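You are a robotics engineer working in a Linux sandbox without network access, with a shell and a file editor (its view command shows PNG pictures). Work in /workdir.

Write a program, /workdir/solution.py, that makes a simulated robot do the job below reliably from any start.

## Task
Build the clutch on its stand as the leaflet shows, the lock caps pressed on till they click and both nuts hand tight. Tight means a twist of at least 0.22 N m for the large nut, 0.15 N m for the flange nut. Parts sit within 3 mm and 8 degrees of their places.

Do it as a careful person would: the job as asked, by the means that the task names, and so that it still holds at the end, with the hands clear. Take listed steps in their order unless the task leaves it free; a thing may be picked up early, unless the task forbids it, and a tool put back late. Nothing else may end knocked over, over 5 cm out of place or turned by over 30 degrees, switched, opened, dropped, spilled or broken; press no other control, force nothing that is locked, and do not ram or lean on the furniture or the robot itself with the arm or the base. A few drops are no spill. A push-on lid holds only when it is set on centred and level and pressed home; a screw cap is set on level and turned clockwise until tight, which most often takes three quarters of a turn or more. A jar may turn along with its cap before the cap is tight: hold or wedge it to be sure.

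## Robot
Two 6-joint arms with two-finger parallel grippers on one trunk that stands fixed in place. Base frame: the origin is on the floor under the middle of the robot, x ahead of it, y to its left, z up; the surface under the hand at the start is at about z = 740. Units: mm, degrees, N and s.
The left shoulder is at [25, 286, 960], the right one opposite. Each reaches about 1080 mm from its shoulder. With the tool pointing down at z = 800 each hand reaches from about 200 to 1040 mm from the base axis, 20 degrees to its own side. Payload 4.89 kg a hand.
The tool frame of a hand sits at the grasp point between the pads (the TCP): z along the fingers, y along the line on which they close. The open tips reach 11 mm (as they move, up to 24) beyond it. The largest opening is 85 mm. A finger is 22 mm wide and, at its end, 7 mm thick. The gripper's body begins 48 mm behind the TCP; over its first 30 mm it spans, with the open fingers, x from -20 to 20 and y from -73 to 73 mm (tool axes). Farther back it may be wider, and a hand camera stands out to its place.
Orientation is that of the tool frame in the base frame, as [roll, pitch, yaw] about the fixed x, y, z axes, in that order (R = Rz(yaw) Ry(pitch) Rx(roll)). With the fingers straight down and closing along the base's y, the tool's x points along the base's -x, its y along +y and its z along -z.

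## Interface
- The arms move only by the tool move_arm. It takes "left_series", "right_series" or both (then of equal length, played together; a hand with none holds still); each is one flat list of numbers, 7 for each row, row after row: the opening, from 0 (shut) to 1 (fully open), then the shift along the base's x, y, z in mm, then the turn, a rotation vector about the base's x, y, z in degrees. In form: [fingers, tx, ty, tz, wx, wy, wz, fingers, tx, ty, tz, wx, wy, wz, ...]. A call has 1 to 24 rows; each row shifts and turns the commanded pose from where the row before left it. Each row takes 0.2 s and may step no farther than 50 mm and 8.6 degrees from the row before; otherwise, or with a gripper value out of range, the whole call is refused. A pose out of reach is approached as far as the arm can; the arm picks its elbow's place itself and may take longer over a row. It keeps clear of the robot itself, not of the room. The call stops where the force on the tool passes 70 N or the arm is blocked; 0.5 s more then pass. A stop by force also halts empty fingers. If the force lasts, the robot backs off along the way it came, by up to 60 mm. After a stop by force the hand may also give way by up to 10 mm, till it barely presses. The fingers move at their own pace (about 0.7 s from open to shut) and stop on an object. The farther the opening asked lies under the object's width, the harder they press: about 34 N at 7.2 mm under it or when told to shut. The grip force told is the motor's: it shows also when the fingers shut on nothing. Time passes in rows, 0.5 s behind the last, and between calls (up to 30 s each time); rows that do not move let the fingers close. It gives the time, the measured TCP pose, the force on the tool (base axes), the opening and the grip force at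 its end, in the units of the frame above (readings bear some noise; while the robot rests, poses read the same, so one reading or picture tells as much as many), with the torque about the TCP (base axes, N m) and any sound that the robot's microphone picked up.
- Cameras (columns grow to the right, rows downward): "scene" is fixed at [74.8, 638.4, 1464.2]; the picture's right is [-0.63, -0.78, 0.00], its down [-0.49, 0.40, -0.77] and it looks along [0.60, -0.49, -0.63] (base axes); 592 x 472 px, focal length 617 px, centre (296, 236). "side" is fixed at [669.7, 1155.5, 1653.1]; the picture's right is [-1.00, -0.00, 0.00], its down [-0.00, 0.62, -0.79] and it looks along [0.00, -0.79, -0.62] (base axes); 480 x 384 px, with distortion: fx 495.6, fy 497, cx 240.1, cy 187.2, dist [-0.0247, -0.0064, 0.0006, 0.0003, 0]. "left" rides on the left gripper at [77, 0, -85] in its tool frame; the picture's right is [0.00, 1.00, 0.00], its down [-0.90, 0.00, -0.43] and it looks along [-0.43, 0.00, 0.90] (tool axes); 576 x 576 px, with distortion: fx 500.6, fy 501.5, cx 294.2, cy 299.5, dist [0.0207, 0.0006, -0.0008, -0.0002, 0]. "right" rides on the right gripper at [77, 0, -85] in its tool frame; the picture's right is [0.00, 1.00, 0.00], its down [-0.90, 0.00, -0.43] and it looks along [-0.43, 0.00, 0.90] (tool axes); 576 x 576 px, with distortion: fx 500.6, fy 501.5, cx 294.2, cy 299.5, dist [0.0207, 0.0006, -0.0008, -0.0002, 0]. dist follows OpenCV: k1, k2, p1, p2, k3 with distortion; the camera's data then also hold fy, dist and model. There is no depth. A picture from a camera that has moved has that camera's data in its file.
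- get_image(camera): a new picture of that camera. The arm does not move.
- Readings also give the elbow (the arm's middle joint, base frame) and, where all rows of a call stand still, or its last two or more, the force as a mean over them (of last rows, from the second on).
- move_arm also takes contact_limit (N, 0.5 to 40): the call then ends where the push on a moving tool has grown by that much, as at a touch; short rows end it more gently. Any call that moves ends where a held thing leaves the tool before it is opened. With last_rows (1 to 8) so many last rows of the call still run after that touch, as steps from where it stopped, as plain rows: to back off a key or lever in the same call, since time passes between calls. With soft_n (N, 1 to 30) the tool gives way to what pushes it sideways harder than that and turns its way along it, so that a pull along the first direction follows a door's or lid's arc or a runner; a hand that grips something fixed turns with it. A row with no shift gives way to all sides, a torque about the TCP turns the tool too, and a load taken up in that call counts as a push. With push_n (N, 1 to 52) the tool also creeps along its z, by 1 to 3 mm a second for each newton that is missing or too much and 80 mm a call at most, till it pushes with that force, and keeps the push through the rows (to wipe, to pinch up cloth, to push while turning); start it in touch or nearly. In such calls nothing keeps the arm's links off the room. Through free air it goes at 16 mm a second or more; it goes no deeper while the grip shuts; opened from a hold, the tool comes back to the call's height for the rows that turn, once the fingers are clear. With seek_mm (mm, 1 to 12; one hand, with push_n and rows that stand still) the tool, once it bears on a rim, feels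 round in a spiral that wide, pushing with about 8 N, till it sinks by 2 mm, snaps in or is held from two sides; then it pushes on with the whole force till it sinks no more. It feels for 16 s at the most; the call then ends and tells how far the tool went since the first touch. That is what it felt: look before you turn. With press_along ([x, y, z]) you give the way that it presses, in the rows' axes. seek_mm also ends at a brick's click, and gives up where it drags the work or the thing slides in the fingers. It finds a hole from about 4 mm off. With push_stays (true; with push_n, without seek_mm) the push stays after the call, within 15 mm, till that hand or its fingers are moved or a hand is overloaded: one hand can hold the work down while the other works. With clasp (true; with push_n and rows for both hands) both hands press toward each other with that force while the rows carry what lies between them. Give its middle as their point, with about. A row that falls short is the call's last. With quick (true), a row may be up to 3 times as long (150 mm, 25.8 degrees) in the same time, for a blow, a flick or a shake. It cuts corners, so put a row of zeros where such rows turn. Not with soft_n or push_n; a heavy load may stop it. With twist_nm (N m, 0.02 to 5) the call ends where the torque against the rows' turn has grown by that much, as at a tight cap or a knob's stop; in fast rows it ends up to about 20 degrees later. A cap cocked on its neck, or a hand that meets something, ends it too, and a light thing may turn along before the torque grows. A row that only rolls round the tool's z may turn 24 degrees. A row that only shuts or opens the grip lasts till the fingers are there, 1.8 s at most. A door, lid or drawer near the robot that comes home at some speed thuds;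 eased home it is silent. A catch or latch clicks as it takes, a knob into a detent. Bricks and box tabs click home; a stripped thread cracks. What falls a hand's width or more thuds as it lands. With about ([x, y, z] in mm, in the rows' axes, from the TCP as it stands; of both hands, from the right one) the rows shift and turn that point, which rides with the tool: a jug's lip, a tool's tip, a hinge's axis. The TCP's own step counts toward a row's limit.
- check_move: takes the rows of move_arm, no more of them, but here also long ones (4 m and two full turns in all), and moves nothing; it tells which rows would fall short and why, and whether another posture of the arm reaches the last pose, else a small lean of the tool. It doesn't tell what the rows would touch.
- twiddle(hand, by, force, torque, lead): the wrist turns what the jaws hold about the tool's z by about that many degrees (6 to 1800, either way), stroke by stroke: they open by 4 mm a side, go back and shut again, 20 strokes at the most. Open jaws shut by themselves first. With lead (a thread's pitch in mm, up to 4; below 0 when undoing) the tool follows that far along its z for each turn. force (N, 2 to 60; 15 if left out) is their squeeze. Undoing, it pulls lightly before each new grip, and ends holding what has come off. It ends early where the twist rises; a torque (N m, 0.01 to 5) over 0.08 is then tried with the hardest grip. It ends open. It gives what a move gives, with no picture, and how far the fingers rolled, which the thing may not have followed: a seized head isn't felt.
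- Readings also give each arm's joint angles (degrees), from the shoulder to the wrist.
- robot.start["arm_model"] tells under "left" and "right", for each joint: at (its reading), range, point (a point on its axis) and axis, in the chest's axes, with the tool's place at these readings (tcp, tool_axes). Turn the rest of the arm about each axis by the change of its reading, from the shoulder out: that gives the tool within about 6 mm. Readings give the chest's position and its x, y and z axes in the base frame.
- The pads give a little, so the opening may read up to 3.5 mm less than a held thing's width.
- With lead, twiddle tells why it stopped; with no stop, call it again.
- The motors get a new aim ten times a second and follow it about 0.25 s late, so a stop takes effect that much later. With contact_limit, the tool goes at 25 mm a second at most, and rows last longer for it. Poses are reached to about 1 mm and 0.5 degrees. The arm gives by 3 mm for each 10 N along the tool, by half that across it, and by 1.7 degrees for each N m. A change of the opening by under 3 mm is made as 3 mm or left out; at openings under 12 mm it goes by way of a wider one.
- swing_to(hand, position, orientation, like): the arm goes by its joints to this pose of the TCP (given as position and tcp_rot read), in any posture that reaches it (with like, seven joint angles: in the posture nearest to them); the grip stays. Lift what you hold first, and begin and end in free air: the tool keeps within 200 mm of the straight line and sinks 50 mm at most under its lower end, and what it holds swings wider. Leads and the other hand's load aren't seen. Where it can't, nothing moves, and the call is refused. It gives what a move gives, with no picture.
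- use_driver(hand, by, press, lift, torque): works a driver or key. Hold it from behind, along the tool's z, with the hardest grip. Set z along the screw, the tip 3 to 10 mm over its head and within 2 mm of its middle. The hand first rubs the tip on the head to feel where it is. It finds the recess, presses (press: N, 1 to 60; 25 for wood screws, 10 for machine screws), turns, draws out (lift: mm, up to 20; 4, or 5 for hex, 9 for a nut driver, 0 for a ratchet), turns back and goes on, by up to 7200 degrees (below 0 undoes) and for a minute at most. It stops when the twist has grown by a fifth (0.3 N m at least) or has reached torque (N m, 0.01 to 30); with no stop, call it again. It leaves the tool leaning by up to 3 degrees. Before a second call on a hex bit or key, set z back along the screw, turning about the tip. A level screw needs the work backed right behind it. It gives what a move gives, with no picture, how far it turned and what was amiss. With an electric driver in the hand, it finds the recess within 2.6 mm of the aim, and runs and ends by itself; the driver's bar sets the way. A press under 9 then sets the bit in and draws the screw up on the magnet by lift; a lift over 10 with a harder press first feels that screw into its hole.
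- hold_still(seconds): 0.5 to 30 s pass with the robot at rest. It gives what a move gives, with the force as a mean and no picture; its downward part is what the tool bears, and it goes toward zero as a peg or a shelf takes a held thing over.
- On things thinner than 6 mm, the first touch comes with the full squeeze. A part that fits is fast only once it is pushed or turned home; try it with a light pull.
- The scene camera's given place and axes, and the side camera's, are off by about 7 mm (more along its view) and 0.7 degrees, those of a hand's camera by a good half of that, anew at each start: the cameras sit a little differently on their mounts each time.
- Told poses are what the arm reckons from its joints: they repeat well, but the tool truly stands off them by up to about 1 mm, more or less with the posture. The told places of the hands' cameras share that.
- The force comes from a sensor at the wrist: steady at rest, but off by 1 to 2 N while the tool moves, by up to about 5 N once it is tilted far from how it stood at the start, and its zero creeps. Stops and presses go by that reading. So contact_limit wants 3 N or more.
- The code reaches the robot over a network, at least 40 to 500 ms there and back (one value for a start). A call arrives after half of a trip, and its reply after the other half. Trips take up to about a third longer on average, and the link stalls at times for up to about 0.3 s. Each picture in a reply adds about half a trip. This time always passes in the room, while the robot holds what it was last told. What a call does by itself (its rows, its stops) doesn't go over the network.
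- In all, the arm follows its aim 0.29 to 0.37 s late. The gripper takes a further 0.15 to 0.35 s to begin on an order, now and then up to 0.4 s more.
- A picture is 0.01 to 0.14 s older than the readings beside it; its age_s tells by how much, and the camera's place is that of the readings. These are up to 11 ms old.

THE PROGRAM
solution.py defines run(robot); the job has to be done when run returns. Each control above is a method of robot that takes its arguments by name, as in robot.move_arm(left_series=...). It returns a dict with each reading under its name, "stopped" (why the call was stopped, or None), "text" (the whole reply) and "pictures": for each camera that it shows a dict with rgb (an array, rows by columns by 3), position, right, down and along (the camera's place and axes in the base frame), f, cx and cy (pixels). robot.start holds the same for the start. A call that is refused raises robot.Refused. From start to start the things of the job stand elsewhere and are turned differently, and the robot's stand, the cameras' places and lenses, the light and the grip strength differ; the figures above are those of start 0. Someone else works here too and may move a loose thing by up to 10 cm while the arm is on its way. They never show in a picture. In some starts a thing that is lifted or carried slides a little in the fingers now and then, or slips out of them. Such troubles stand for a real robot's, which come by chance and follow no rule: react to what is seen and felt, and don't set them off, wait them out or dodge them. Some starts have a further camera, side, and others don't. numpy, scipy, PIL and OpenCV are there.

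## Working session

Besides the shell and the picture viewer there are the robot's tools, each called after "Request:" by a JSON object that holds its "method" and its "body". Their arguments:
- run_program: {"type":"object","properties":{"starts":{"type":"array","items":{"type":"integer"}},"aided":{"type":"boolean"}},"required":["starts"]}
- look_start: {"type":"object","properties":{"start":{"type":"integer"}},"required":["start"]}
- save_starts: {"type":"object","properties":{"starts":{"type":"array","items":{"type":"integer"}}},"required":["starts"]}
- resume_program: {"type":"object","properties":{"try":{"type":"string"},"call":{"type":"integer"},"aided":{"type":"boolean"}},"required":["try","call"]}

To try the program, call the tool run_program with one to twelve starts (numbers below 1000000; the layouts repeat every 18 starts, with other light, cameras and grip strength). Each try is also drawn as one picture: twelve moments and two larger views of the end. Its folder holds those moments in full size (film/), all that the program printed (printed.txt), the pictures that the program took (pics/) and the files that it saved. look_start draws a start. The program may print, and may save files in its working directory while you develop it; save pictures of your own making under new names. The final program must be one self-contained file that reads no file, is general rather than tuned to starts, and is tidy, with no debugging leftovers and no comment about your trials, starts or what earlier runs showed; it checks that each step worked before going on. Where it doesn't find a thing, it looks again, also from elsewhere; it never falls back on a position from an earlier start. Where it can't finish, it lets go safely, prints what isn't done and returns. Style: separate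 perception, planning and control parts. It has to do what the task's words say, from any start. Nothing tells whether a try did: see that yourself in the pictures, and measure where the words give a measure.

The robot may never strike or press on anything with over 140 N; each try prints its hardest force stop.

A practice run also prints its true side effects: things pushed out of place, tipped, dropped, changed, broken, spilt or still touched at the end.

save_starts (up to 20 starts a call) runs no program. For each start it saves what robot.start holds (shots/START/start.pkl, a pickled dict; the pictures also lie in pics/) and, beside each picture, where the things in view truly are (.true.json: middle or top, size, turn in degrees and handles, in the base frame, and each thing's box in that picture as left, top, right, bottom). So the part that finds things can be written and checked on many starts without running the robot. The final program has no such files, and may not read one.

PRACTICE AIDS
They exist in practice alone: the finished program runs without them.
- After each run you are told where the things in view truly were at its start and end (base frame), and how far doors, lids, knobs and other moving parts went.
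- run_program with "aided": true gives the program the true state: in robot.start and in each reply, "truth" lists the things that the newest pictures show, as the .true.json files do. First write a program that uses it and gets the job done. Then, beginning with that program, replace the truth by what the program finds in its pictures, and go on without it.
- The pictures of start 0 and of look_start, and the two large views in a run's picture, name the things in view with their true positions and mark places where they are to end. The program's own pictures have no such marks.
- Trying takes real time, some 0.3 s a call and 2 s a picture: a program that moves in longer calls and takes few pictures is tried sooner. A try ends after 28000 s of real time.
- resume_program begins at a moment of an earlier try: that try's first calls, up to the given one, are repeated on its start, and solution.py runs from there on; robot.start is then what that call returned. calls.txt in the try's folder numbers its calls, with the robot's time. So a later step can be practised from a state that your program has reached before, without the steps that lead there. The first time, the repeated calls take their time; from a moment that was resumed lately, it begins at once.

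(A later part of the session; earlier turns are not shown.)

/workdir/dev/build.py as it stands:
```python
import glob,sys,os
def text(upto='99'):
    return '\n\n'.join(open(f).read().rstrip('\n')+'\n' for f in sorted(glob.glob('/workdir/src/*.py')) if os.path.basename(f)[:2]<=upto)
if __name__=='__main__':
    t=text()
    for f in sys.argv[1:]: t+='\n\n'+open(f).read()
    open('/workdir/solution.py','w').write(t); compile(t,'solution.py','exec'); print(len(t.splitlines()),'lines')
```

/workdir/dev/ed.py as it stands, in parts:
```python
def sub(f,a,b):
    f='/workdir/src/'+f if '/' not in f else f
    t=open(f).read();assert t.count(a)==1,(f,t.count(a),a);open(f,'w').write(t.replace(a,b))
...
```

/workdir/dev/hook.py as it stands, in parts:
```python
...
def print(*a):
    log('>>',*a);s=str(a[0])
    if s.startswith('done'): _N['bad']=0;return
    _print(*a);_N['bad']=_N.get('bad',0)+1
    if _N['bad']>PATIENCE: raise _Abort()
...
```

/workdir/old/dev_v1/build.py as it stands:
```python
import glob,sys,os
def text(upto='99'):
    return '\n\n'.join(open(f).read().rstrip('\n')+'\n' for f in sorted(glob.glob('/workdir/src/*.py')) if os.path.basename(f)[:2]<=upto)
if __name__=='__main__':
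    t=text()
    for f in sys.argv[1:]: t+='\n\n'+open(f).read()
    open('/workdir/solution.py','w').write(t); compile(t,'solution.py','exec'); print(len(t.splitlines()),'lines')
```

```bash
cd /workdir; cat src/52_skills.py src/60_job.py
```

```text
# ======================================================================================
# Control: what one arm can do in the scene
# ======================================================================================

class Setback(Exception):
    """Something did not go as planned; it may be tried again."""


class Worker:
    """An arm with its skills. `held` is the part between its fingers, in the tool frame."""

    def __init__(self, arm):
        self.arm, self.planner = arm, Planner(arm.reach)
        self.held, self.grasp, self.held_width = None, None, 0.0

    @property
    def scene(self):
        return self.planner.scene

    @property
    def load(self):
        """The held part in the base frame."""
        return self.held.at(self.arm.tool @ self.held.pose)

    # ---- moving and looking ----------------------------------------------------------

    def check_hold(self):
        if self.held and self.arm.width < max(self.held_width - 2.5, 0.5 * self.held_width):
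            raise Setback(f"the {self.held.kind.name} has slipped from the fingers")

    def go(self, *goals, slack=5, **options):
        unhindered = self.arm.move(*goals, **options)
        self.check_hold()
        if not unhindered or length(self.arm.tool.p - goals[-1].p) > slack:
            if unhindered or "blocked" in self.arm.stopped:
                self.planner.barred.append(self.arm.reach.posture(goals[-1] if unhindered else self.arm.tool))
            raise Setback("the arm did not get where it was sent")

    def travel(self, goal, height=TRAVEL_HEIGHT):
        """Goes up, across and down, and comes to rest."""
        start, planner = self.arm.tool, self.planner
        way = planner.route(start, goal, self.held) if self.held else [planner.lifted(tool, height) for tool in (start, goal)]
        self.go(*way, goal, rest=3)

    def descend_to(self, goal, width, least=0.0, without=None):
        """Travels to a pose among other things, and feels its way where it comes close to them."""
        room = max(least, headroom(self.planner.obstacles(goal.p, without), goal, width, 0, 8) + 8)
        self.travel(goal.moved(Z * room))
        if room:
            self.go(goal, speed=50, rest=1, contact_limit=8)

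    def park(self):
        self.travel(self.planner.parking())

    def look_at(self, point, distance=CLOSE, count=2):
        """Views of the point, from as near to the best vantages as the arm can reach."""
        self.arm.opening = FULL_OPENING
        roll = self.arm.reach.posture(self.arm.tool).roll
        views = []
        for tool in sorted(self.planner.vantages(self.arm.camera, point, distance, count),
                           key=lambda tool: abs(self.arm.reach.posture(tool).roll - roll)):
            try:
                self.travel(tool, LOOK_HEIGHT)
            except Setback:
                if self.arm.stopped:
                    raise
            views.append(self.arm.look())
        return views

    # ---- taking and leaving ----------------------------------------------------------

    def take(self, grasp):
        """Closes the fingers on a part, after a last look that it still lies there."""
        arm, part, name = self.arm, grasp.part, grasp.part.kind.name
        arm.opening = grasp.width + grasp.gap
        self.descend_to(grasp.tool @ Pose(-Z * STANDOFF), arm.opening)
        seen = fit(part, [arm.look()], self.scene.bodies(part), Belief(part.pose, (2, 2, 0.01), (0.01, 0.01, 3)))
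        if seen.score < min(FAINT, 0.6 * part.score) or length(seen.centre - part.centre) > 2:
            raise Setback(f"the {name} is not where it was")
        goal = seen.pose @ grasp.held.pose.inverse()
        self.go(goal @ Pose(-Z * (STANDOFF - 5)), speed=25)
        self.planner.failed.append(grasp.tool)
        arm.move(goal, speed=20, contact_limit=7)
        short = (goal.p - arm.tool.p) @ goal.axis
        if short > grasp.spare + 1:
            raise Setback(f"the fingers met something on their way to the {name}")
        arm.grip(grasp.width - part.kind.squeeze)
        if not max(grasp.width - 3.2, 1) < arm.width < grasp.width + 2.5:
            arm.grip(grasp.width + grasp.gap)
            raise Setback(f"the fingers did not close on the {name}")
        self.planner.failed.pop()
        view = arm.look()
        expected = arm.tool @ grasp.held.pose.moved(arm.tool.local(goal.p) * (1, 0, 1))
        self.held, self.grasp, self.held_width = part.at(arm.tool.inverse() @ expected), grasp, arm.width
        self.measure_hold(view)

    def measure_hold(self, view, carried=False):
        seen = fit_in_hand(self.load, view, self.arm.tool, carried)
        self.held = seen.at(self.arm.tool.inverse() @ seen.pose)

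    def lift(self):
        self.scene.forget(self.grasp.part)
        self.go(self.arm.tool.moved(Z * 22), speed=25, contact_limit=16)

    def let_go(self):
        """Opens the fingers a little and draws them off the part."""
        self.arm.grip(max(self.grasp.width, self.arm.width) + RELEASE_GAP)
        self.held = None
        self.go(self.arm.tool.moved(30 * (Z if self.arm.tool.tilt > 140 else -self.arm.tool.axis)), speed=50)

    def set_down(self, tool):
        """Leaves the held part on the ground; `tool` is the pose in which it touches."""
        self.travel(tool.moved(Z * 22))
        self.arm.move(tool.moved(-Z * 0.5), speed=12, contact_limit=5)
        self.check_hold()
        part = self.load
        self.let_go()
        self.scene.refuted.clear()
        self.scene.loose.append(Body(part.kind, part.pose, 1.0))

    # ---- building --------------------------------------------------------------------

    def height_over(self, step):
        return self.load.pose.p[2] - (self.scene.frame(step.host) @ step.seat).p[2]

    def lean_to(self, point):
        """Makes up for the arm's coarse steps: leans the hand a little, to bring a small part over the point."""
        tool, foot = self.arm.tool, self.load.pose.p
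        if self.held.shape.radius < 14:
            lean = swing(unit(foot - tool.p), unit(foot + flat(point - foot) - tool.p))
            self.go(tool.turned(unit(lean) * min(length(lean), 14 / self.held.shape.radius), tool.p))

    def insert(self, step, twist):
        """Brings the held part on to its pin or shaft, so far that it may be let go."""
        arm = self.arm

        def seat():
            return self.scene.frame(step.host) @ step.seat @ twist

        def tool_at(height):
            return (seat() @ self.held.pose.inverse()).moved(Z * height)

        self.descend_to(tool_at(step.lead + 10), self.grasp.width, least=10)
        for _ in range(3):
            view = arm.look()
            self.measure_hold(view, carried=True)
            self.scene.track_clutch([view], [self.load])
            room = headroom(self.planner.obstacles(tool_at(0).p), tool_at(0), self.grasp.width, RELEASE_GAP, 0.6)
            if room > step.slack + 0.5 or not arm.reach.allows(tool_at(0)):
                raise Setback(f"the {step.kind.name} has shifted in the fingers")
            self.go(tool_at(step.lead + 6), speed=25, rest=1)
            self.lean_to(seat().p)
            arm.shift(Z * (max(room, step.thread - 1, 0) - 0.7 - self.height_over(step)), speed=15, contact_limit=6)
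            self.check_hold()
            if self.height_over(step) > step.slack:
                arm.move(rest=4, push_n=10, seek_mm=2.5, press_along=[0, 0, -1])
                self.check_hold()
            if self.height_over(step) <= step.slack:
                return
            self.go(arm.tool.moved(Z * (step.lead + 10 - self.height_over(step))), speed=25, rest=2, contact_limit=25)
        raise Setback(f"the {step.kind.name} does not go on")

    def press(self, part, step):
        """Presses a part home with the shut fingers. Tells whether it clicked."""
        arm, point = self.arm, part.pose @ step.press
        outward = unit(flat(point - self.scene.stand.centre))
        tool = min((Pose(point - 1.5 * outward + Z * tip_reach(0), hand_turn(bearing(outward) + quarter))
                    for quarter in (-90, 90)), key=self.planner.strain)
        arm.opening = 0
        self.descend_to(tool.moved(Z * 4), 0, least=10)
        for force in (16, 24, 32) if step.click else (12,):
            arm.move(rest=8, push_n=force)
            if "snap" in " ".join(arm.heard):
                break
        self.go(arm.tool.moved(Z * 30), speed=50, slack=15)
        return "snap" in " ".join(arm.heard)

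    def regrip(self):
        """Takes the held nut anew, centred on the shaft, with the wrist wound back. Returns the free hand's torque."""
        arm, nut = self.arm, self.load
        arm.grip(self.grasp.width * 1.16 + 5)
        back = 60 * ((160 - arm.reach.posture(arm.tool).roll) // 60)
        if back > 0:
            arm.roll(-back, 23)
        height = nut.pose.p[2] + self.grasp.held.pose.p[2]
        arm.move(Pose(flat(self.scene.stand.pose.p) + Z * height, hand_turn(yaw_and_lean(arm.tool)[0])), speed=25)
        self.held = self.grasp.held.at(self.grasp.held.pose.moved(Z * (arm.tool.p[2] - height)))
        unloaded = arm.torque[2]
        arm.grip(0)
        return unloaded

    def screw(self, step):
        """Runs the held nut down its thread and tightens it. Tells whether it is tight."""
        arm = self.arm
        for _ in range(14):
            stroke, pace = max(15, arm.reach.posture(arm.tool).roll + 155), 15 if self.height_over(step) > 2.5 else 8
            free = arm.roll(stroke, pace, push_n=5, twist_nm=0.6 * step.torque)
            unloaded = self.regrip()
            if not free and self.height_over(step) < 2.5 and self.tighten(step.torque, unloaded):
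                return True
        return False

    def tighten(self, torque, unloaded):
        """Turns on in small steps till the nut bears the torque at rest."""
        twists = [0.0]
        for _ in range(50):
            self.arm.roll(1.0, 1.0, rest=2)
            twists.append(self.arm.torque[2] - unloaded)
            if min(twists[-1], np.mean(twists[-2:])) >= torque:
                print(f"  tight at {twists[-1]:.2f} N m")
                return True
        return False
# ======================================================================================
# The job
# ======================================================================================

TRIES = 7           # for each step
SEATED = 2.3        # how far any point of a part may be off its place


class Unfinished(Exception):
    """The job cannot go on."""


class Job:
    def __init__(self, robot):
        self.workers = {side: Worker(Arm(robot, side)) for side in ("left", "right")}
        self.worker = self.workers["left"]
        self.scene = None
        self.to_do = list(STEPS)

    def run(self):
        try:
            self.get_to_know_the_bench()
            while self.to_do:
                self.carry_out(self.to_do[0])
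                print(f"done: {self.to_do.pop(0).kind.name}")
        except (Unfinished, Setback) as why:
            print(f"cannot go on: {why}")
            self.recover()
        with suppress(Setback):
            self.worker.park()
        print("not done: " + ", ".join(step.kind.name for step in self.to_do) if self.to_do else "the clutch is built")

    def use(self, side):
        """Hands the bench over to one arm."""
        if self.worker is not self.workers[side]:
            self.worker.park()
            self.worker = self.workers[side]
        return self.worker

    def worker_at(self, point):
        aside = point[1] - self.scene.stand.centre[1]
        return self.worker if abs(aside) < 60 else self.use("left" if aside > 0 else "right")

    # ---- finding things --------------------------------------------------------------

    def get_to_know_the_bench(self):
        for side, way in (("right", -Y), ("left", Y)):
            worker = self.use(side)
            stand = self.calibrate(worker)
            worker.planner.scene = self.scene = self.scene or Scene(stand)
            worker.arm.offset = self.scene.stand.pose.p - stand.pose.p
            self.find_board(worker, way)

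    def calibrate(self, worker):
        """Finds the stand with one arm's camera, and from several sides of it how that camera is mounted."""
        arm, planner = worker.arm, worker.planner
        places = [self.scene.stand.pose.p] if self.scene else []
        for place in places + [np.array([x, y, planner.level]) for y in (0, 250, -250) for x in (640, 450, 820)]:
            for view in worker.look_at(place, FAR, 1):
                view.mat = arm.mat = view.mat_tint()
                stand = find_stand(view, planner.level)
                if not stand:
                    continue
                tools, views = [], []
                for tool in planner.round_the_stand(arm.camera, stand):
                    worker.travel(tool, LOOK_HEIGHT)
                    tools.append(arm.tool)
                    views.append(arm.look())
                found = calibrate(views, stand)
                if found:
                    arm.learn_rig(tools, views)
                    arm.mount = found[0]
                    return found[1]
        raise Unfinished("the stand is not to be seen")

    def find_board(self, worker, way):
        """Finds the board on one side of the stand, and the parts around it."""
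        scene = self.scene
        for ahead, aside in product((0, -130, 130), (260, 400)):
            for view in worker.look_at(scene.stand.pose.p + ahead * X + aside * way, FAR, 1):
                board = find_board(view, scene.level)
                if not board or (board.centre - scene.stand.centre) @ way < 0:
                    continue
                views = [view for place in quarters(board) for view in worker.look_at(place, MIDDLING, 1)]
                board = max((fit_level(Body(kind, board.pose), views) for kind in BOARDS), key=lambda body: body.score)
                if board.score > 0.3:
                    scene.boards.append(board)
                    scene.search(views, [kind for kind in PARTS if home_of(kind) is board.kind])
                    return
        raise Unfinished("a parts board is not to be seen")

    def sweeps(self, kind):
        """Lists of places to look at for a missing part, the likeliest first."""
        scene = self.scene
        boards = sorted(scene.boards, key=lambda board: board.kind is not home_of(kind))
        clutch = [scene.stand.centre, *scene.stand.pose.p + polar(100, np.arange(45, 360, 90))]
        for body in [body for body in scene.lost[::-1] if body.kind is kind][:2]:
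            yield [flat(body.centre) + Z * scene.level] + (clutch if length(body.centre - scene.stand.centre) < 150 else [])
        yield quarters(boards[0])
        yield clutch
        yield quarters(boards[1])
        low, high = scene.area.min(0), scene.area.max(0)
        for y in np.linspace(low[1] - 40, high[1] + 40, 7)[::1 if boards[0].centre[1] < boards[1].centre[1] else -1]:
            yield [np.array([x, y, scene.level]) for x in np.linspace(low[0], high[0] + 100, 4)]

    def look_for(self, kind, places):
        """Looks at one place after another till a further part of the kind shows. Returns all that might be one."""
        scene, leads = self.scene, []
        for place in places:
            if scene.wanting(kind) and not any(body in scene.trusted() for body in leads):
                clutch = length(place - scene.stand.centre) < 5
                views = self.worker_at(place).look_at(place, CLOSE if clutch else MIDDLING)
                leads += scene.search(views, [kind])
                if clutch and scene.wanting(kind):
                    leads += scene.comb_clutch(views, kind)
        return leads

    def locate(self, kind):
        """A loose part of the kind, measured from close by; first of all one that has fallen on to the stand."""
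        scene, leads = self.scene, []
        scene.refuted.clear()
        for places in chain([[]], self.sweeps(kind)):
            leads += self.look_for(kind, places)
            for _ in range(3):
                choice = scene.parts(kind) or [body for body in leads if not scene.is_refuted(body)]
                part = choice and self.inspect(max(choice, key=lambda body: body.score + scene.on_the_stand(body.centre)))
                if part:
                    return part
        for body in sorted(scene.refuted, key=lambda body: -body.score)[:2]:
            scene.refuted.clear()
            part = body.score > FAINT and self.inspect(body, FAINT)
            if part:
                return part
        raise Unfinished(f"no {kind.name} is to be seen")

    def inspect(self, part, bar=LIKELY):
        """Looks at a part and its neighbours from close by. Returns it if it is there."""
        scene = self.scene
        scene.forget(part)
        views = self.worker_at(part.centre).look_at(part.centre)
        scene.review(views)
        seen = Body(part.kind, part.pose)
        if views:
            seen = scene.grounded(scene.recognise(part.kind, part.centre, views, [part]))
        if not (seen.score > bar and scene.admit(seen)):
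            scene.refuted += [Body(part.kind, part.pose), seen]
            scene.lost += [part] if part.score > SURE else []
        scene.search(views, bar=0.5)
        return seen if seen in scene.loose else None

    # ---- building --------------------------------------------------------------------

    def put_aside(self, part):
        """Moves a part to a free spot, and stands it up as far as one grasp allows. Tells whether there was a way."""
        worker = self.worker
        planner = worker.planner
        grasps = sorted(planner.grasps(part), key=lambda grasp: grasp.cost + planner.righting(grasp.held, grasp.width)[0])
        for grasp in islice(filter(planner.open_above, grasps), 10):
            tool = planner.to_set_down(grasp.held, grasp.width, part.centre, part)
            if tool:
                print(f"  laying the {part.kind.name} down anew")
                worker.take(grasp)
                worker.lift()
                worker.set_down(planner.to_set_down(worker.held, grasp.width, part.centre) or tool)
                return True
        return False

    def fetch(self, step):
        """Takes a part for the step in a way in which it can go on. Returns how it will be turned against its seat."""
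        for _ in range(6):
            part = self.locate(step.kind)
            planner = self.worker.planner
            hindrances = [other for other in self.scene.loose if other is not part and other.covers(part)]
            plan = None if hindrances else planner.to_seat(planner.grasps(part), step)
            if plan:
                self.worker.take(plan[0])
                self.worker.lift()
                return plan[1]
            if hindrances or not self.put_aside(part):
                hindrances = hindrances or [other for other in self.scene.loose if other is not part and other.near(part, 20)]
                if not any(seen and self.put_aside(seen) for seen in map(self.inspect, hindrances)):
                    break
        raise Setback(f"there is no way to take the {step.kind.name}")

    def look_at_seat(self, step):
        """The step's part if it is at or over its seat."""
        scene = self.scene
        views = self.worker.look_at(scene.frame(step.host) @ step.seat @ step.kind.shape.centre)
        scene.track_clutch(views, [Body(step.kind, scene.frame(step.host) @ step.seat)])
        if step.kind is LARGE_NUT:
            scene.refit_plate(views)
        seated = Body(step.kind, scene.frame(step.host) @ step.seat)
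        hints = [seated.at(seated.pose.moved(Z * height)) for height in np.arange(0, min(step.lead, 26) + 1, 2.5)]
        part = scene.recognise(step.kind, seated.centre, views, hints)
        return part if part.score > LIKELY else None

    def carry_out(self, step):
        part, fast = None, not (step.click or step.torque)
        for worker in self.workers.values():
            worker.arm.heard.clear()
        for _ in range(TRIES):
            fallen = None
            try:
                if part is None:
                    twist = self.fetch(step)
                    self.worker.insert(step, twist)
                elif step.torque:
                    self.worker.take(self.worker.planner.grasps(part)[0])
                else:
                    fast = self.worker.press(part, step) or fast
                if step.torque:
                    fast = self.worker.screw(step)
                if self.worker.held:
                    self.worker.let_go()
            except Setback as why:
                print(f"  {why}")
                fallen = self.recover()
            part = self.look_at_seat(step)
            if fallen and not part:
                self.look_for(fallen.kind, next(self.sweeps(fallen.kind)))
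            if part:
                seat = self.scene.frame(step.host) @ step.seat
                if fast and step.misfit(part, seat) < SEATED:
                    self.scene.built.append(part)
                    return
                over = step.misfit(part, seat.moved(Z * (part.pose.p - seat.p)[2])) < SEATED
                if not (over and (step.torque or step.press is not None)):
                    print(f"  the {step.kind.name} does not sit right")
                    self.scene.loose.append(Body(part.kind, part.pose, 1.0))
                    part = None
        raise Unfinished(f"the {step.kind.name} would not go on")

    def recover(self):
        """Frees the hand and sets down what it still holds. Returns the part if that was lost instead."""
        worker, arm = self.worker, self.worker.arm
        if worker.held:
            try:
                worker.check_hold()
                arm.shift(Z * 25, speed=25, contact_limit=25)
                back = worker.grasp.part.pose @ worker.held.pose.inverse()
                if not arm.stopped:
                    worker.set_down(worker.planner.to_set_down(worker.held, worker.grasp.width, back.p) or back)
            except Setback:
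                pass
        fallen = worker.held and worker.load
        if fallen:
            self.scene.lost.append(fallen)
            arm.grip(worker.grasp.width + RELEASE_GAP)
            worker.held = None
        arm.shift(25 * (-arm.tool.axis if arm.tool.tilt > 140 else Z), speed=25)
        return fallen


def run(robot):
    Job(robot).run()
```

```bash
cd /workdir; cat > /tmp/a.py <<'E'
from ed import *
sub('60_job.py','''        except (Unfinished, Setback) as why:
            print(f"cannot go on: {why}")''','''        except Exception as why:    # whatever it is, the hand has to let go safely
            print(f"cannot go on: {why!r}")''')
E
cat dev/ed.py; dev/py /tmp/a.py; echo "PATIENCE=12" > /tmp/t.py; cd dev; python3 build.py hook.py /tmp/t.py; awk 'length>120' ../src/*.py | wc -l
```

```text
def sub(f,a,b):
    f='/workdir/src/'+f if '/' not in f else f
    t=open(f).read();assert t.count(a)==1,(f,t.count(a),a);open(f,'w').write(t.replace(a,b))
def cut(f,a,b,new):
    f='/workdir/src/'+f if '/' not in f else f
    t=open(f).read();i=t.index(a);j=t.index(b,i) if b else len(t);open(f,'w').write(t[:i]+new+t[j:])
2232 lines
24
```

Request:
{"method": "run_program", "body": {"starts": [64,57,61,68,58,59]}}

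```text
start 64: the program ran to its end; ended at 1778 s after 724 calls; force stops 0; side effects: none; picture: runs/032_start64/film.png
truly, at the start (base frame, mm): clutch stand middle [486.0, 21.0, 787.0], turned -4.0 degrees; drive plate middle [577.0, 249.0, 777.0], turned -90.0 degrees; clutch drum middle [678.0, 381.0, 769.0], turned -180.0 degrees; retaining ring middle [401.0, 428.0, 754.0], turned -62.0 degrees; brass spacer middle [557.0, 134.0, 747.0], turned -65.0 degrees; thick washer middle [395.0, 281.0, 761.0], turned -90.0 degrees; clutch shoe middle [586.0, -188.0, 762.0], turned -90.0 degrees; rubber damper middle [498.0, -148.0, 755.0], turned -172.0 degrees; clutch spring middle [361.0, -365.0, 753.0], turned 165.0 degrees; clutch shoe middle [625.0, -304.0, 762.0], turned 100.0 degrees; rubber damper middle [466.0, -209.0, 755.0], turned 120.0 degrees; clutch spring middle [389.0, -231.0, 753.0], turned -90.0 degrees; clutch shoe middle [612.0, -460.0, 758.0], turned 177.0 degrees; rubber damper middle [491.0, -417.0, 755.0], turned -124.0 degrees; clutch spring middle [406.0, -440.0, 744.0], turned 34.0 degrees; large nut middle [409.0, 238.0, 754.0], turned 38.0 degrees
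truly, at the end (base frame, mm): clutch stand middle [486.0, 21.0, 787.0], turned -5.0 degrees; drive plate middle [487.0, 21.0, 788.0], turned -125.0 degrees; clutch drum middle [487.0, 21.0, 798.0], turned 116.0 degrees; retaining ring middle [486.0, 21.0, 799.0], turned -125.0 degrees; brass spacer middle [486.0, 21.0, 795.0], turned -80.0 degrees; thick washer middle [487.0, 21.0, 822.0], turned -134.0 degrees; clutch shoe middle [451.0, 28.0, 790.0], turned 167.0 degrees; clutch spring middle [511.0, 15.0, 799.0], turned -102.0 degrees; clutch shoe middle [498.0, -12.0, 790.0], turned -72.0 degrees; clutch spring middle [479.0, 45.0, 799.0], turned 17.0 degrees; clutch shoe middle [510.0, 48.0, 790.0], turned 48.0 degrees; clutch spring middle [469.0, 2.0, 799.0], turned -42.0 degrees; large nut middle [486.0, 21.0, 782.0], turned 92.0 degrees; flange nut middle [486.0, 21.0, 830.0], turned -145.0 degrees; lock cap middle [460.0, 56.0, 801.0], turned 10.0 degrees; lock cap middle [470.0, -19.0, 801.0], turned 146.0 degrees
  tight at 0.43 N m
  laying the spring down anew
  laying the spring down anew
  laying the lock cap down anew
  the lock cap has slipped from the fingers
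  there is no way to take the lock cap
  laying the lock cap down anew
  tight at 0.27 N m
the clutch is built

start 57: the program ran to its end; ended at 1345 s after 610 calls; force stops 0; side effects: none; picture: runs/032_start57/film.png
truly, at the start (base frame, mm): clutch stand middle [789.0, -57.0, 787.0], turned -149.0 degrees; drive plate middle [785.0, 146.0, 777.0], turned -89.0 degrees; clutch drum middle [781.0, 290.0, 771.0], turned -89.0 degrees; retaining ring middle [568.0, 331.0, 753.0], turned -2.0 degrees; brass spacer middle [678.0, 110.0, 756.0], turned -89.0 degrees; thick washer middle [602.0, 174.0, 761.0], turned -89.0 degrees; clutch shoe middle [533.0, -401.0, 759.0], turned 164.0 degrees; rubber damper middle [606.0, -247.0, 755.0], turned -57.0 degrees; clutch spring middle [761.0, -290.0, 753.0], turned 0.0 degrees; clutch shoe middle [781.0, -392.0, 762.0], turned -63.0 degrees; rubber damper middle [831.0, -332.0, 755.0], turned -67.0 degrees; clutch spring middle [590.0, -304.0, 753.0], turned 45.0 degrees; clutch shoe middle [754.0, -530.0, 761.0], turned 17.0 degrees; rubber damper middle [823.0, -480.0, 755.0], turned 16.0 degrees; clutch spring middle [682.0, -509.0, 753.0], turned 172.0 degrees; large nut middle [684.0, 304.0, 754.0], turned 11.0 degrees
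truly, at the end (base frame, mm): clutch stand middle [789.0, -57.0, 787.0], turned -149.0 degrees; drive plate middle [789.0, -57.0, 788.0], turned -121.0 degrees; clutch drum middle [789.0, -57.0, 798.0], turned -119.0 degrees; retaining ring middle [789.0, -57.0, 799.0], turned -121.0 degrees; brass spacer middle [789.0, -57.0, 795.0], turned -104.0 degrees; thick washer middle [789.0, -57.0, 822.0], turned -121.0 degrees; clutch shoe middle [753.0, -53.0, 790.0], turned 172.0 degrees; clutch spring middle [813.0, -60.0, 799.0], turned -99.0 degrees; clutch shoe middle [803.0, -89.0, 790.0], turned -68.0 degrees; clutch spring middle [780.0, -32.0, 799.0], turned 20.0 degrees; clutch shoe middle [810.0, -28.0, 790.0], turned 51.0 degrees; clutch spring middle [772.0, -77.0, 799.0], turned -38.0 degrees; large nut middle [789.0, -57.0, 782.0], turned 153.0 degrees; flange nut middle [789.0, -57.0, 830.0], turned 99.0 degrees; lock cap middle [776.0, -98.0, 801.0], turned 83.0 degrees; shoe parts board middle [700.0, -380.0, 751.0], turned -90.0 degrees
  tight at 0.42 N m
  tight at 0.25 N m
the clutch is built

start 61: the program ran to its end; ended at 1328 s after 641 calls; force stops 0; side effects: none; picture: runs/032_start61/film.png
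truly, at the start (base frame, mm): clutch stand middle [797.0, 25.0, 787.0], turned 46.0 degrees; drive plate middle [858.0, 240.0, 777.0], turned -92.0 degrees; clutch drum middle [941.0, 388.0, 771.0], turned -4.0 degrees; retaining ring middle [743.0, 465.0, 753.0], turned -49.0 degrees; brass spacer middle [750.0, 210.0, 756.0], turned -92.0 degrees; thick washer middle [678.0, 277.0, 761.0], turned -92.0 degrees; clutch shoe middle [863.0, -160.0, 762.0], turned 139.0 degrees; rubber damper middle [636.0, -258.0, 746.0], turned -111.0 degrees; clutch spring middle [692.0, -422.0, 744.0], turned 1.0 degrees; clutch shoe middle [873.0, -273.0, 762.0], turned -145.0 degrees; rubber damper middle [682.0, -219.0, 755.0], turned -1.0 degrees; clutch spring middle [726.0, -250.0, 753.0], turned -109.0 degrees; clutch shoe middle [869.0, -355.0, 762.0], turned 92.0 degrees; rubber damper middle [912.0, -438.0, 746.0], turned 23.0 degrees; clutch spring middle [777.0, -408.0, 753.0], turned 113.0 degrees; large nut middle [738.0, 343.0, 754.0], turned 109.0 degrees
truly, at the end (base frame, mm): clutch stand middle [797.0, 24.0, 787.0], turned 46.0 degrees; drive plate middle [797.0, 24.0, 788.0], turned -107.0 degrees; clutch drum middle [796.0, 24.0, 798.0], turned -45.0 degrees; retaining ring middle [797.0, 24.0, 799.0], turned -106.0 degrees; brass spacer middle [796.0, 24.0, 795.0], turned -99.0 degrees; thick washer middle [796.0, 24.0, 822.0], turned -116.0 degrees; clutch shoe middle [810.0, 57.0, 790.0], turned 66.0 degrees; clutch spring middle [786.0, 1.0, 799.0], turned -24.0 degrees; clutch shoe middle [818.0, -4.0, 790.0], turned -54.0 degrees; clutch spring middle [781.0, 45.0, 799.0], turned -143.0 degrees; clutch shoe middle [761.0, 20.0, 790.0], turned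 -174.0 degrees; large nut middle [797.0, 24.0, 782.0], turned -148.0 degrees; flange nut middle [797.0, 24.0, 830.0], turned -64.0 degrees; lock cap middle [794.0, -19.0, 801.0], turned -98.0 degrees
  tight at 0.42 N m
  the fingers did not close on the spring
  the spring is not where it was
  tight at 0.24 N m
the clutch is built

start 68: the program ran to its end; ended at 1587 s after 694 calls; force stops 0; side effects: none; picture: runs/032_start68/film.png
truly, at the start (base frame, mm): clutch stand middle [808.0, -6.0, 787.0], turned -175.0 degrees; drive plate middle [780.0, 218.0, 777.0], turned -92.0 degrees; clutch drum middle [838.0, 375.0, 771.0], turned 145.0 degrees; retaining ring middle [637.0, 430.0, 754.0], turned -69.0 degrees; brass spacer middle [732.0, 107.0, 747.0], turned -64.0 degrees; thick washer middle [599.0, 256.0, 761.0], turned -92.0 degrees; clutch shoe middle [789.0, -148.0, 762.0], turned 55.0 degrees; rubber damper middle [597.0, -174.0, 755.0], turned -59.0 degrees; clutch spring middle [661.0, -390.0, 753.0], turned 94.0 degrees; clutch shoe middle [818.0, -230.0, 762.0], turned 100.0 degrees; rubber damper middle [779.0, -284.0, 755.0], turned 135.0 degrees; clutch spring middle [663.0, -303.0, 753.0], turned 132.0 degrees; clutch shoe middle [770.0, -351.0, 762.0], turned 118.0 degrees; rubber damper middle [791.0, -430.0, 746.0], turned -22.0 degrees; clutch spring middle [562.0, -418.0, 753.0], turned -19.0 degrees; large nut middle [634.0, 276.0, 754.0], turned -4.0 degrees
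truly, at the end (base frame, mm): clutch stand middle [809.0, -6.0, 787.0], turned -175.0 degrees; drive plate middle [808.0, -5.0, 788.0], turned -104.0 degrees; clutch drum middle [809.0, -6.0, 798.0], turned 136.0 degrees; retaining ring middle [808.0, -5.0, 799.0], turned -104.0 degrees; brass spacer middle [809.0, -6.0, 795.0], turned -67.0 degrees; thick washer middle [809.0, -6.0, 822.0], turned -105.0 degrees; clutch shoe middle [832.0, -32.0, 790.0], turned -52.0 degrees; clutch spring middle [793.0, 15.0, 799.0], turned 38.0 degrees; clutch shoe middle [820.0, 28.0, 790.0], turned 69.0 degrees; clutch spring middle [834.0, -2.0, 799.0], turned 99.0 degrees; clutch shoe middle [774.0, -12.0, 790.0], turned -171.0 degrees; clutch spring middle [799.0, -29.0, 799.0], turned 159.0 degrees; large nut middle [809.0, -6.0, 782.0], turned 77.0 degrees; flange nut middle [809.0, -6.0, 830.0], turned -35.0 degrees; lock cap middle [808.0, -49.0, 801.0], turned 10.0 degrees; shoe parts board middle [700.0, -280.0, 751.0], turned -90.0 degrees
  tight at 0.38 N m
  the shoe has slipped from the fingers
  the shoe is not where it was
  the lock cap has slipped from the fingers
  laying the lock cap down anew
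  the lock cap has slipped from the fingers
  tight at 0.27 N m
the clutch is built

start 58: the program ran to its end; ended at 1679 s after 769 calls; force stops 0; side effects: none; picture: runs/032_start58/film.png
truly, at the start (base frame, mm): clutch stand middle [623.0, 21.0, 787.0], turned -6.0 degrees; drive plate middle [648.0, 246.0, 777.0], turned -91.0 degrees; clutch drum middle [652.0, 390.0, 771.0], turned -91.0 degrees; retaining ring middle [523.0, 478.0, 752.0], turned 88.0 degrees; brass spacer middle [520.0, 146.0, 747.0], turned -16.0 degrees; thick washer middle [467.0, 282.0, 761.0], turned -91.0 degrees; clutch shoe middle [623.0, -340.0, 762.0], turned 131.0 degrees; rubber damper middle [386.0, -298.0, 746.0], turned 15.0 degrees; clutch spring middle [403.0, -364.0, 753.0], turned 111.0 degrees; clutch shoe middle [531.0, -280.0, 762.0], turned -174.0 degrees; rubber damper middle [714.0, -248.0, 746.0], turned 125.0 degrees; clutch spring middle [441.0, -312.0, 753.0], turned 178.0 degrees; clutch shoe middle [576.0, -455.0, 758.0], turned 173.0 degrees; rubber damper middle [677.0, -467.0, 746.0], turned -8.0 degrees; clutch spring middle [413.0, -154.0, 753.0], turned -13.0 degrees; large nut middle [541.0, 245.0, 754.0], turned 175.0 degrees
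truly, at the end (base frame, mm): clutch stand middle [623.0, 21.0, 787.0], turned -7.0 degrees; drive plate middle [622.0, 22.0, 788.0], turned -117.0 degrees; clutch drum middle [623.0, 21.0, 798.0], turned -116.0 degrees; retaining ring middle [622.0, 21.0, 799.0], turned 3.0 degrees; brass spacer middle [623.0, 21.0, 795.0], turned -31.0 degrees; thick washer middle [623.0, 21.0, 822.0], turned -125.0 degrees; clutch shoe middle [642.0, 51.0, 790.0], turned 55.0 degrees; clutch spring middle [607.0, 0.0, 799.0], turned 146.0 degrees; clutch shoe middle [587.0, 23.0, 790.0], turned 175.0 degrees; clutch spring middle [647.0, 19.0, 799.0], turned 85.0 degrees; clutch shoe middle [638.0, -10.0, 790.0], turned -64.0 degrees; clutch spring middle [612.0, 45.0, 799.0], turned 25.0 degrees; large nut middle [623.0, 21.0, 782.0], turned -149.0 degrees; flange nut middle [623.0, 21.0, 830.0], turned -80.0 degrees; lock cap middle [612.0, -21.0, 801.0], turned -9.0 degrees; shoe parts board middle [550.0, -280.0, 751.0], turned -90.0 degrees
  tight at 0.46 N m
  the spring does not sit right
  the fingers did not close on the spring
  the spring does not sit right
  the lock cap has slipped from the fingers
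  laying the lock cap down anew
  laying the lock cap down anew
  laying the lock cap down anew
  laying the lock cap down anew
  the fingers did not close on the lock cap
  tight at 0.24 N m
the clutch is built

start 59: the program ran to its end; ended at 1556 s after 693 calls; force stops 0; side effects: none; picture: runs/032_start59/film.png
truly, at the start (base frame, mm): clutch stand middle [603.0, -29.0, 787.0], turned 90.0 degrees; drive plate middle [740.0, 197.0, 777.0], turned -92.0 degrees; clutch drum middle [745.0, 341.0, 771.0], turned -92.0 degrees; retaining ring middle [597.0, 427.0, 752.0], turned 119.0 degrees; brass spacer middle [629.0, 78.0, 747.0], turned -62.0 degrees; thick washer middle [559.0, 234.0, 761.0], turned -92.0 degrees; clutch shoe middle [781.0, -242.0, 762.0], turned 170.0 degrees; rubber damper middle [640.0, -436.0, 755.0], turned -96.0 degrees; clutch spring middle [628.0, -202.0, 753.0], turned 145.0 degrees; clutch shoe middle [693.0, -275.0, 762.0], turned -122.0 degrees; rubber damper middle [578.0, -247.0, 755.0], turned 84.0 degrees; clutch spring middle [553.0, -339.0, 753.0], turned 31.0 degrees; clutch shoe middle [723.0, -437.0, 762.0], turned -45.0 degrees; rubber damper middle [645.0, -410.0, 755.0], turned -90.0 degrees; clutch spring middle [482.0, -348.0, 747.0], turned 129.0 degrees; large nut middle [584.0, 280.0, 754.0], turned 134.0 degrees
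truly, at the end (base frame, mm): clutch stand middle [603.0, -29.0, 787.0], turned 90.0 degrees; drive plate middle [603.0, -29.0, 788.0], turned -122.0 degrees; clutch drum middle [603.0, -29.0, 798.0], turned -123.0 degrees; retaining ring middle [603.0, -29.0, 799.0], turned -3.0 degrees; brass spacer middle [603.0, -29.0, 795.0], turned -71.0 degrees; thick washer middle [603.0, -29.0, 822.0], turned -134.0 degrees; clutch shoe middle [617.0, -61.0, 790.0], turned -70.0 degrees; clutch spring middle [628.0, -32.0, 799.0], turned 79.0 degrees; clutch shoe middle [568.0, -24.0, 790.0], turned 171.0 degrees; clutch spring middle [594.0, -5.0, 799.0], turned -160.0 degrees; clutch shoe middle [625.0, 0.0, 790.0], turned 51.0 degrees; clutch spring middle [587.0, -48.0, 799.0], turned -39.0 degrees; large nut middle [603.0, -29.0, 782.0], turned -88.0 degrees; flange nut middle [603.0, -29.0, 830.0], turned -145.0 degrees; lock cap middle [589.0, -70.0, 801.0], turned 102.0 degrees; shoe parts board middle [650.0, -330.0, 751.0], turned -90.0 degrees
  the large nut is not where it was
  tight at 0.40 N m
  laying the lock cap down anew
  laying the lock cap down anew
  the lock cap is not where it was
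  laying the lock cap down anew
  the lock cap is not where it was
  laying the lock cap down anew
  tight at 0.25 N m
the clutch is built
```

```bash
cd /workdir; grep -E "blocked|leant" runs/032*/log.txt | cut -c1-250; cat dev/lg.sh; grep -n -E "STEP|>>" runs/032_start58/log.txt | cut -c1-120
```

```text
#!/bin/bash
# compact log
sed -E "s/stopped in row ([0-9]+) \((left|right) hand\): /STOP\1 /; s/the force on the tool changed.*/force/; s/the torque grew.*/twist/; s/'the (left|right) tool went since the first touch'/went/; s/ +/ /g; s/^ ?[0-9]+ //; s/'contact_limit'/cl/; s/\[ /[/g" /workdir/runs/$1/log.txt | grep -v -E "taken w|>> done" | cut -c1-${W:-150}
5: 141  100 c50 STEP 0 drive plate
15: 201  153 c72 >> done: drive plate
16: 201  153 c72 STEP 1 large nut
41: 413  307 c138 >>   tight at 0.46 N m
45: 429  318 c144 >> done: large nut
46: 429  318 c144 STEP 2 damper
56: 492  370 c168 >> done: damper
57: 492  370 c168 STEP 3 damper
67: 543  411 c191 >> done: damper
68: 543  411 c191 STEP 4 damper
80: 613  465 c215 >> done: damper
81: 613  465 c215 STEP 5 shoe
91: 670  511 c238 >> done: shoe
92: 670  511 c238 STEP 6 shoe
102: 729  560 c261 >> done: shoe
103: 729  560 c261 STEP 7 shoe
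113: 783  603 c283 >> done: shoe
114: 783  603 c283 STEP 8 spring
124: 845  650 c305 >> done: spring
125: 845  650 c305 STEP 9 spring
135: 902  694 c327 >>   the spring does not sit right
141: 934  718 c337 >>   the fingers did not close on the spring
144: 947  728 c342 >>   the spring does not sit right
154:1024  784 c365 >> done: spring
155:1024  784 c365 STEP 10 spring
165:1081  827 c387 >> done: spring
166:1081  827 c387 STEP 11 retaining ring
176:1141  874 c410 >> done: retaining ring
177:1141  874 c410 STEP 12 lock cap
190:1243  943 c442 >> done: lock cap
191:1243  943 c442 STEP 13 lock cap
204:1363 1004 c473 >> done: lock cap
205:1363 1004 c473 STEP 14 lock cap
211:1399 1031 c485 >>   the lock cap has slipped from the fingers
215:1456 1064 c499 >>   laying the lock cap down anew
221:1546 1132 c520 >>   laying the lock cap down anew
226:1617 1177 c537 >>   laying the lock cap down anew
232:1693 1234 c558 >>   laying the lock cap down anew
240:1763 1291 c580 >>   the fingers did not close on the lock cap
255:1883 1366 c617 >> done: lock cap
256:1883 1366 c617 STEP 15 spacer
266:1954 1415 c641 >> done: spacer
267:1954 1415 c641 STEP 16 drum
277:2027 1460 c663 >> done: drum
278:2027 1460 c663 STEP 17 washer
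288:2095 1504 c686 >> done: washer
289:2095 1504 c686 STEP 18 flange nut
325:3053 1662 c762 >>   tight at 0.24 N m
328:3077 1673 c768 >> done: flange nut
329:3081 1679 c769 >> the clutch is built
```

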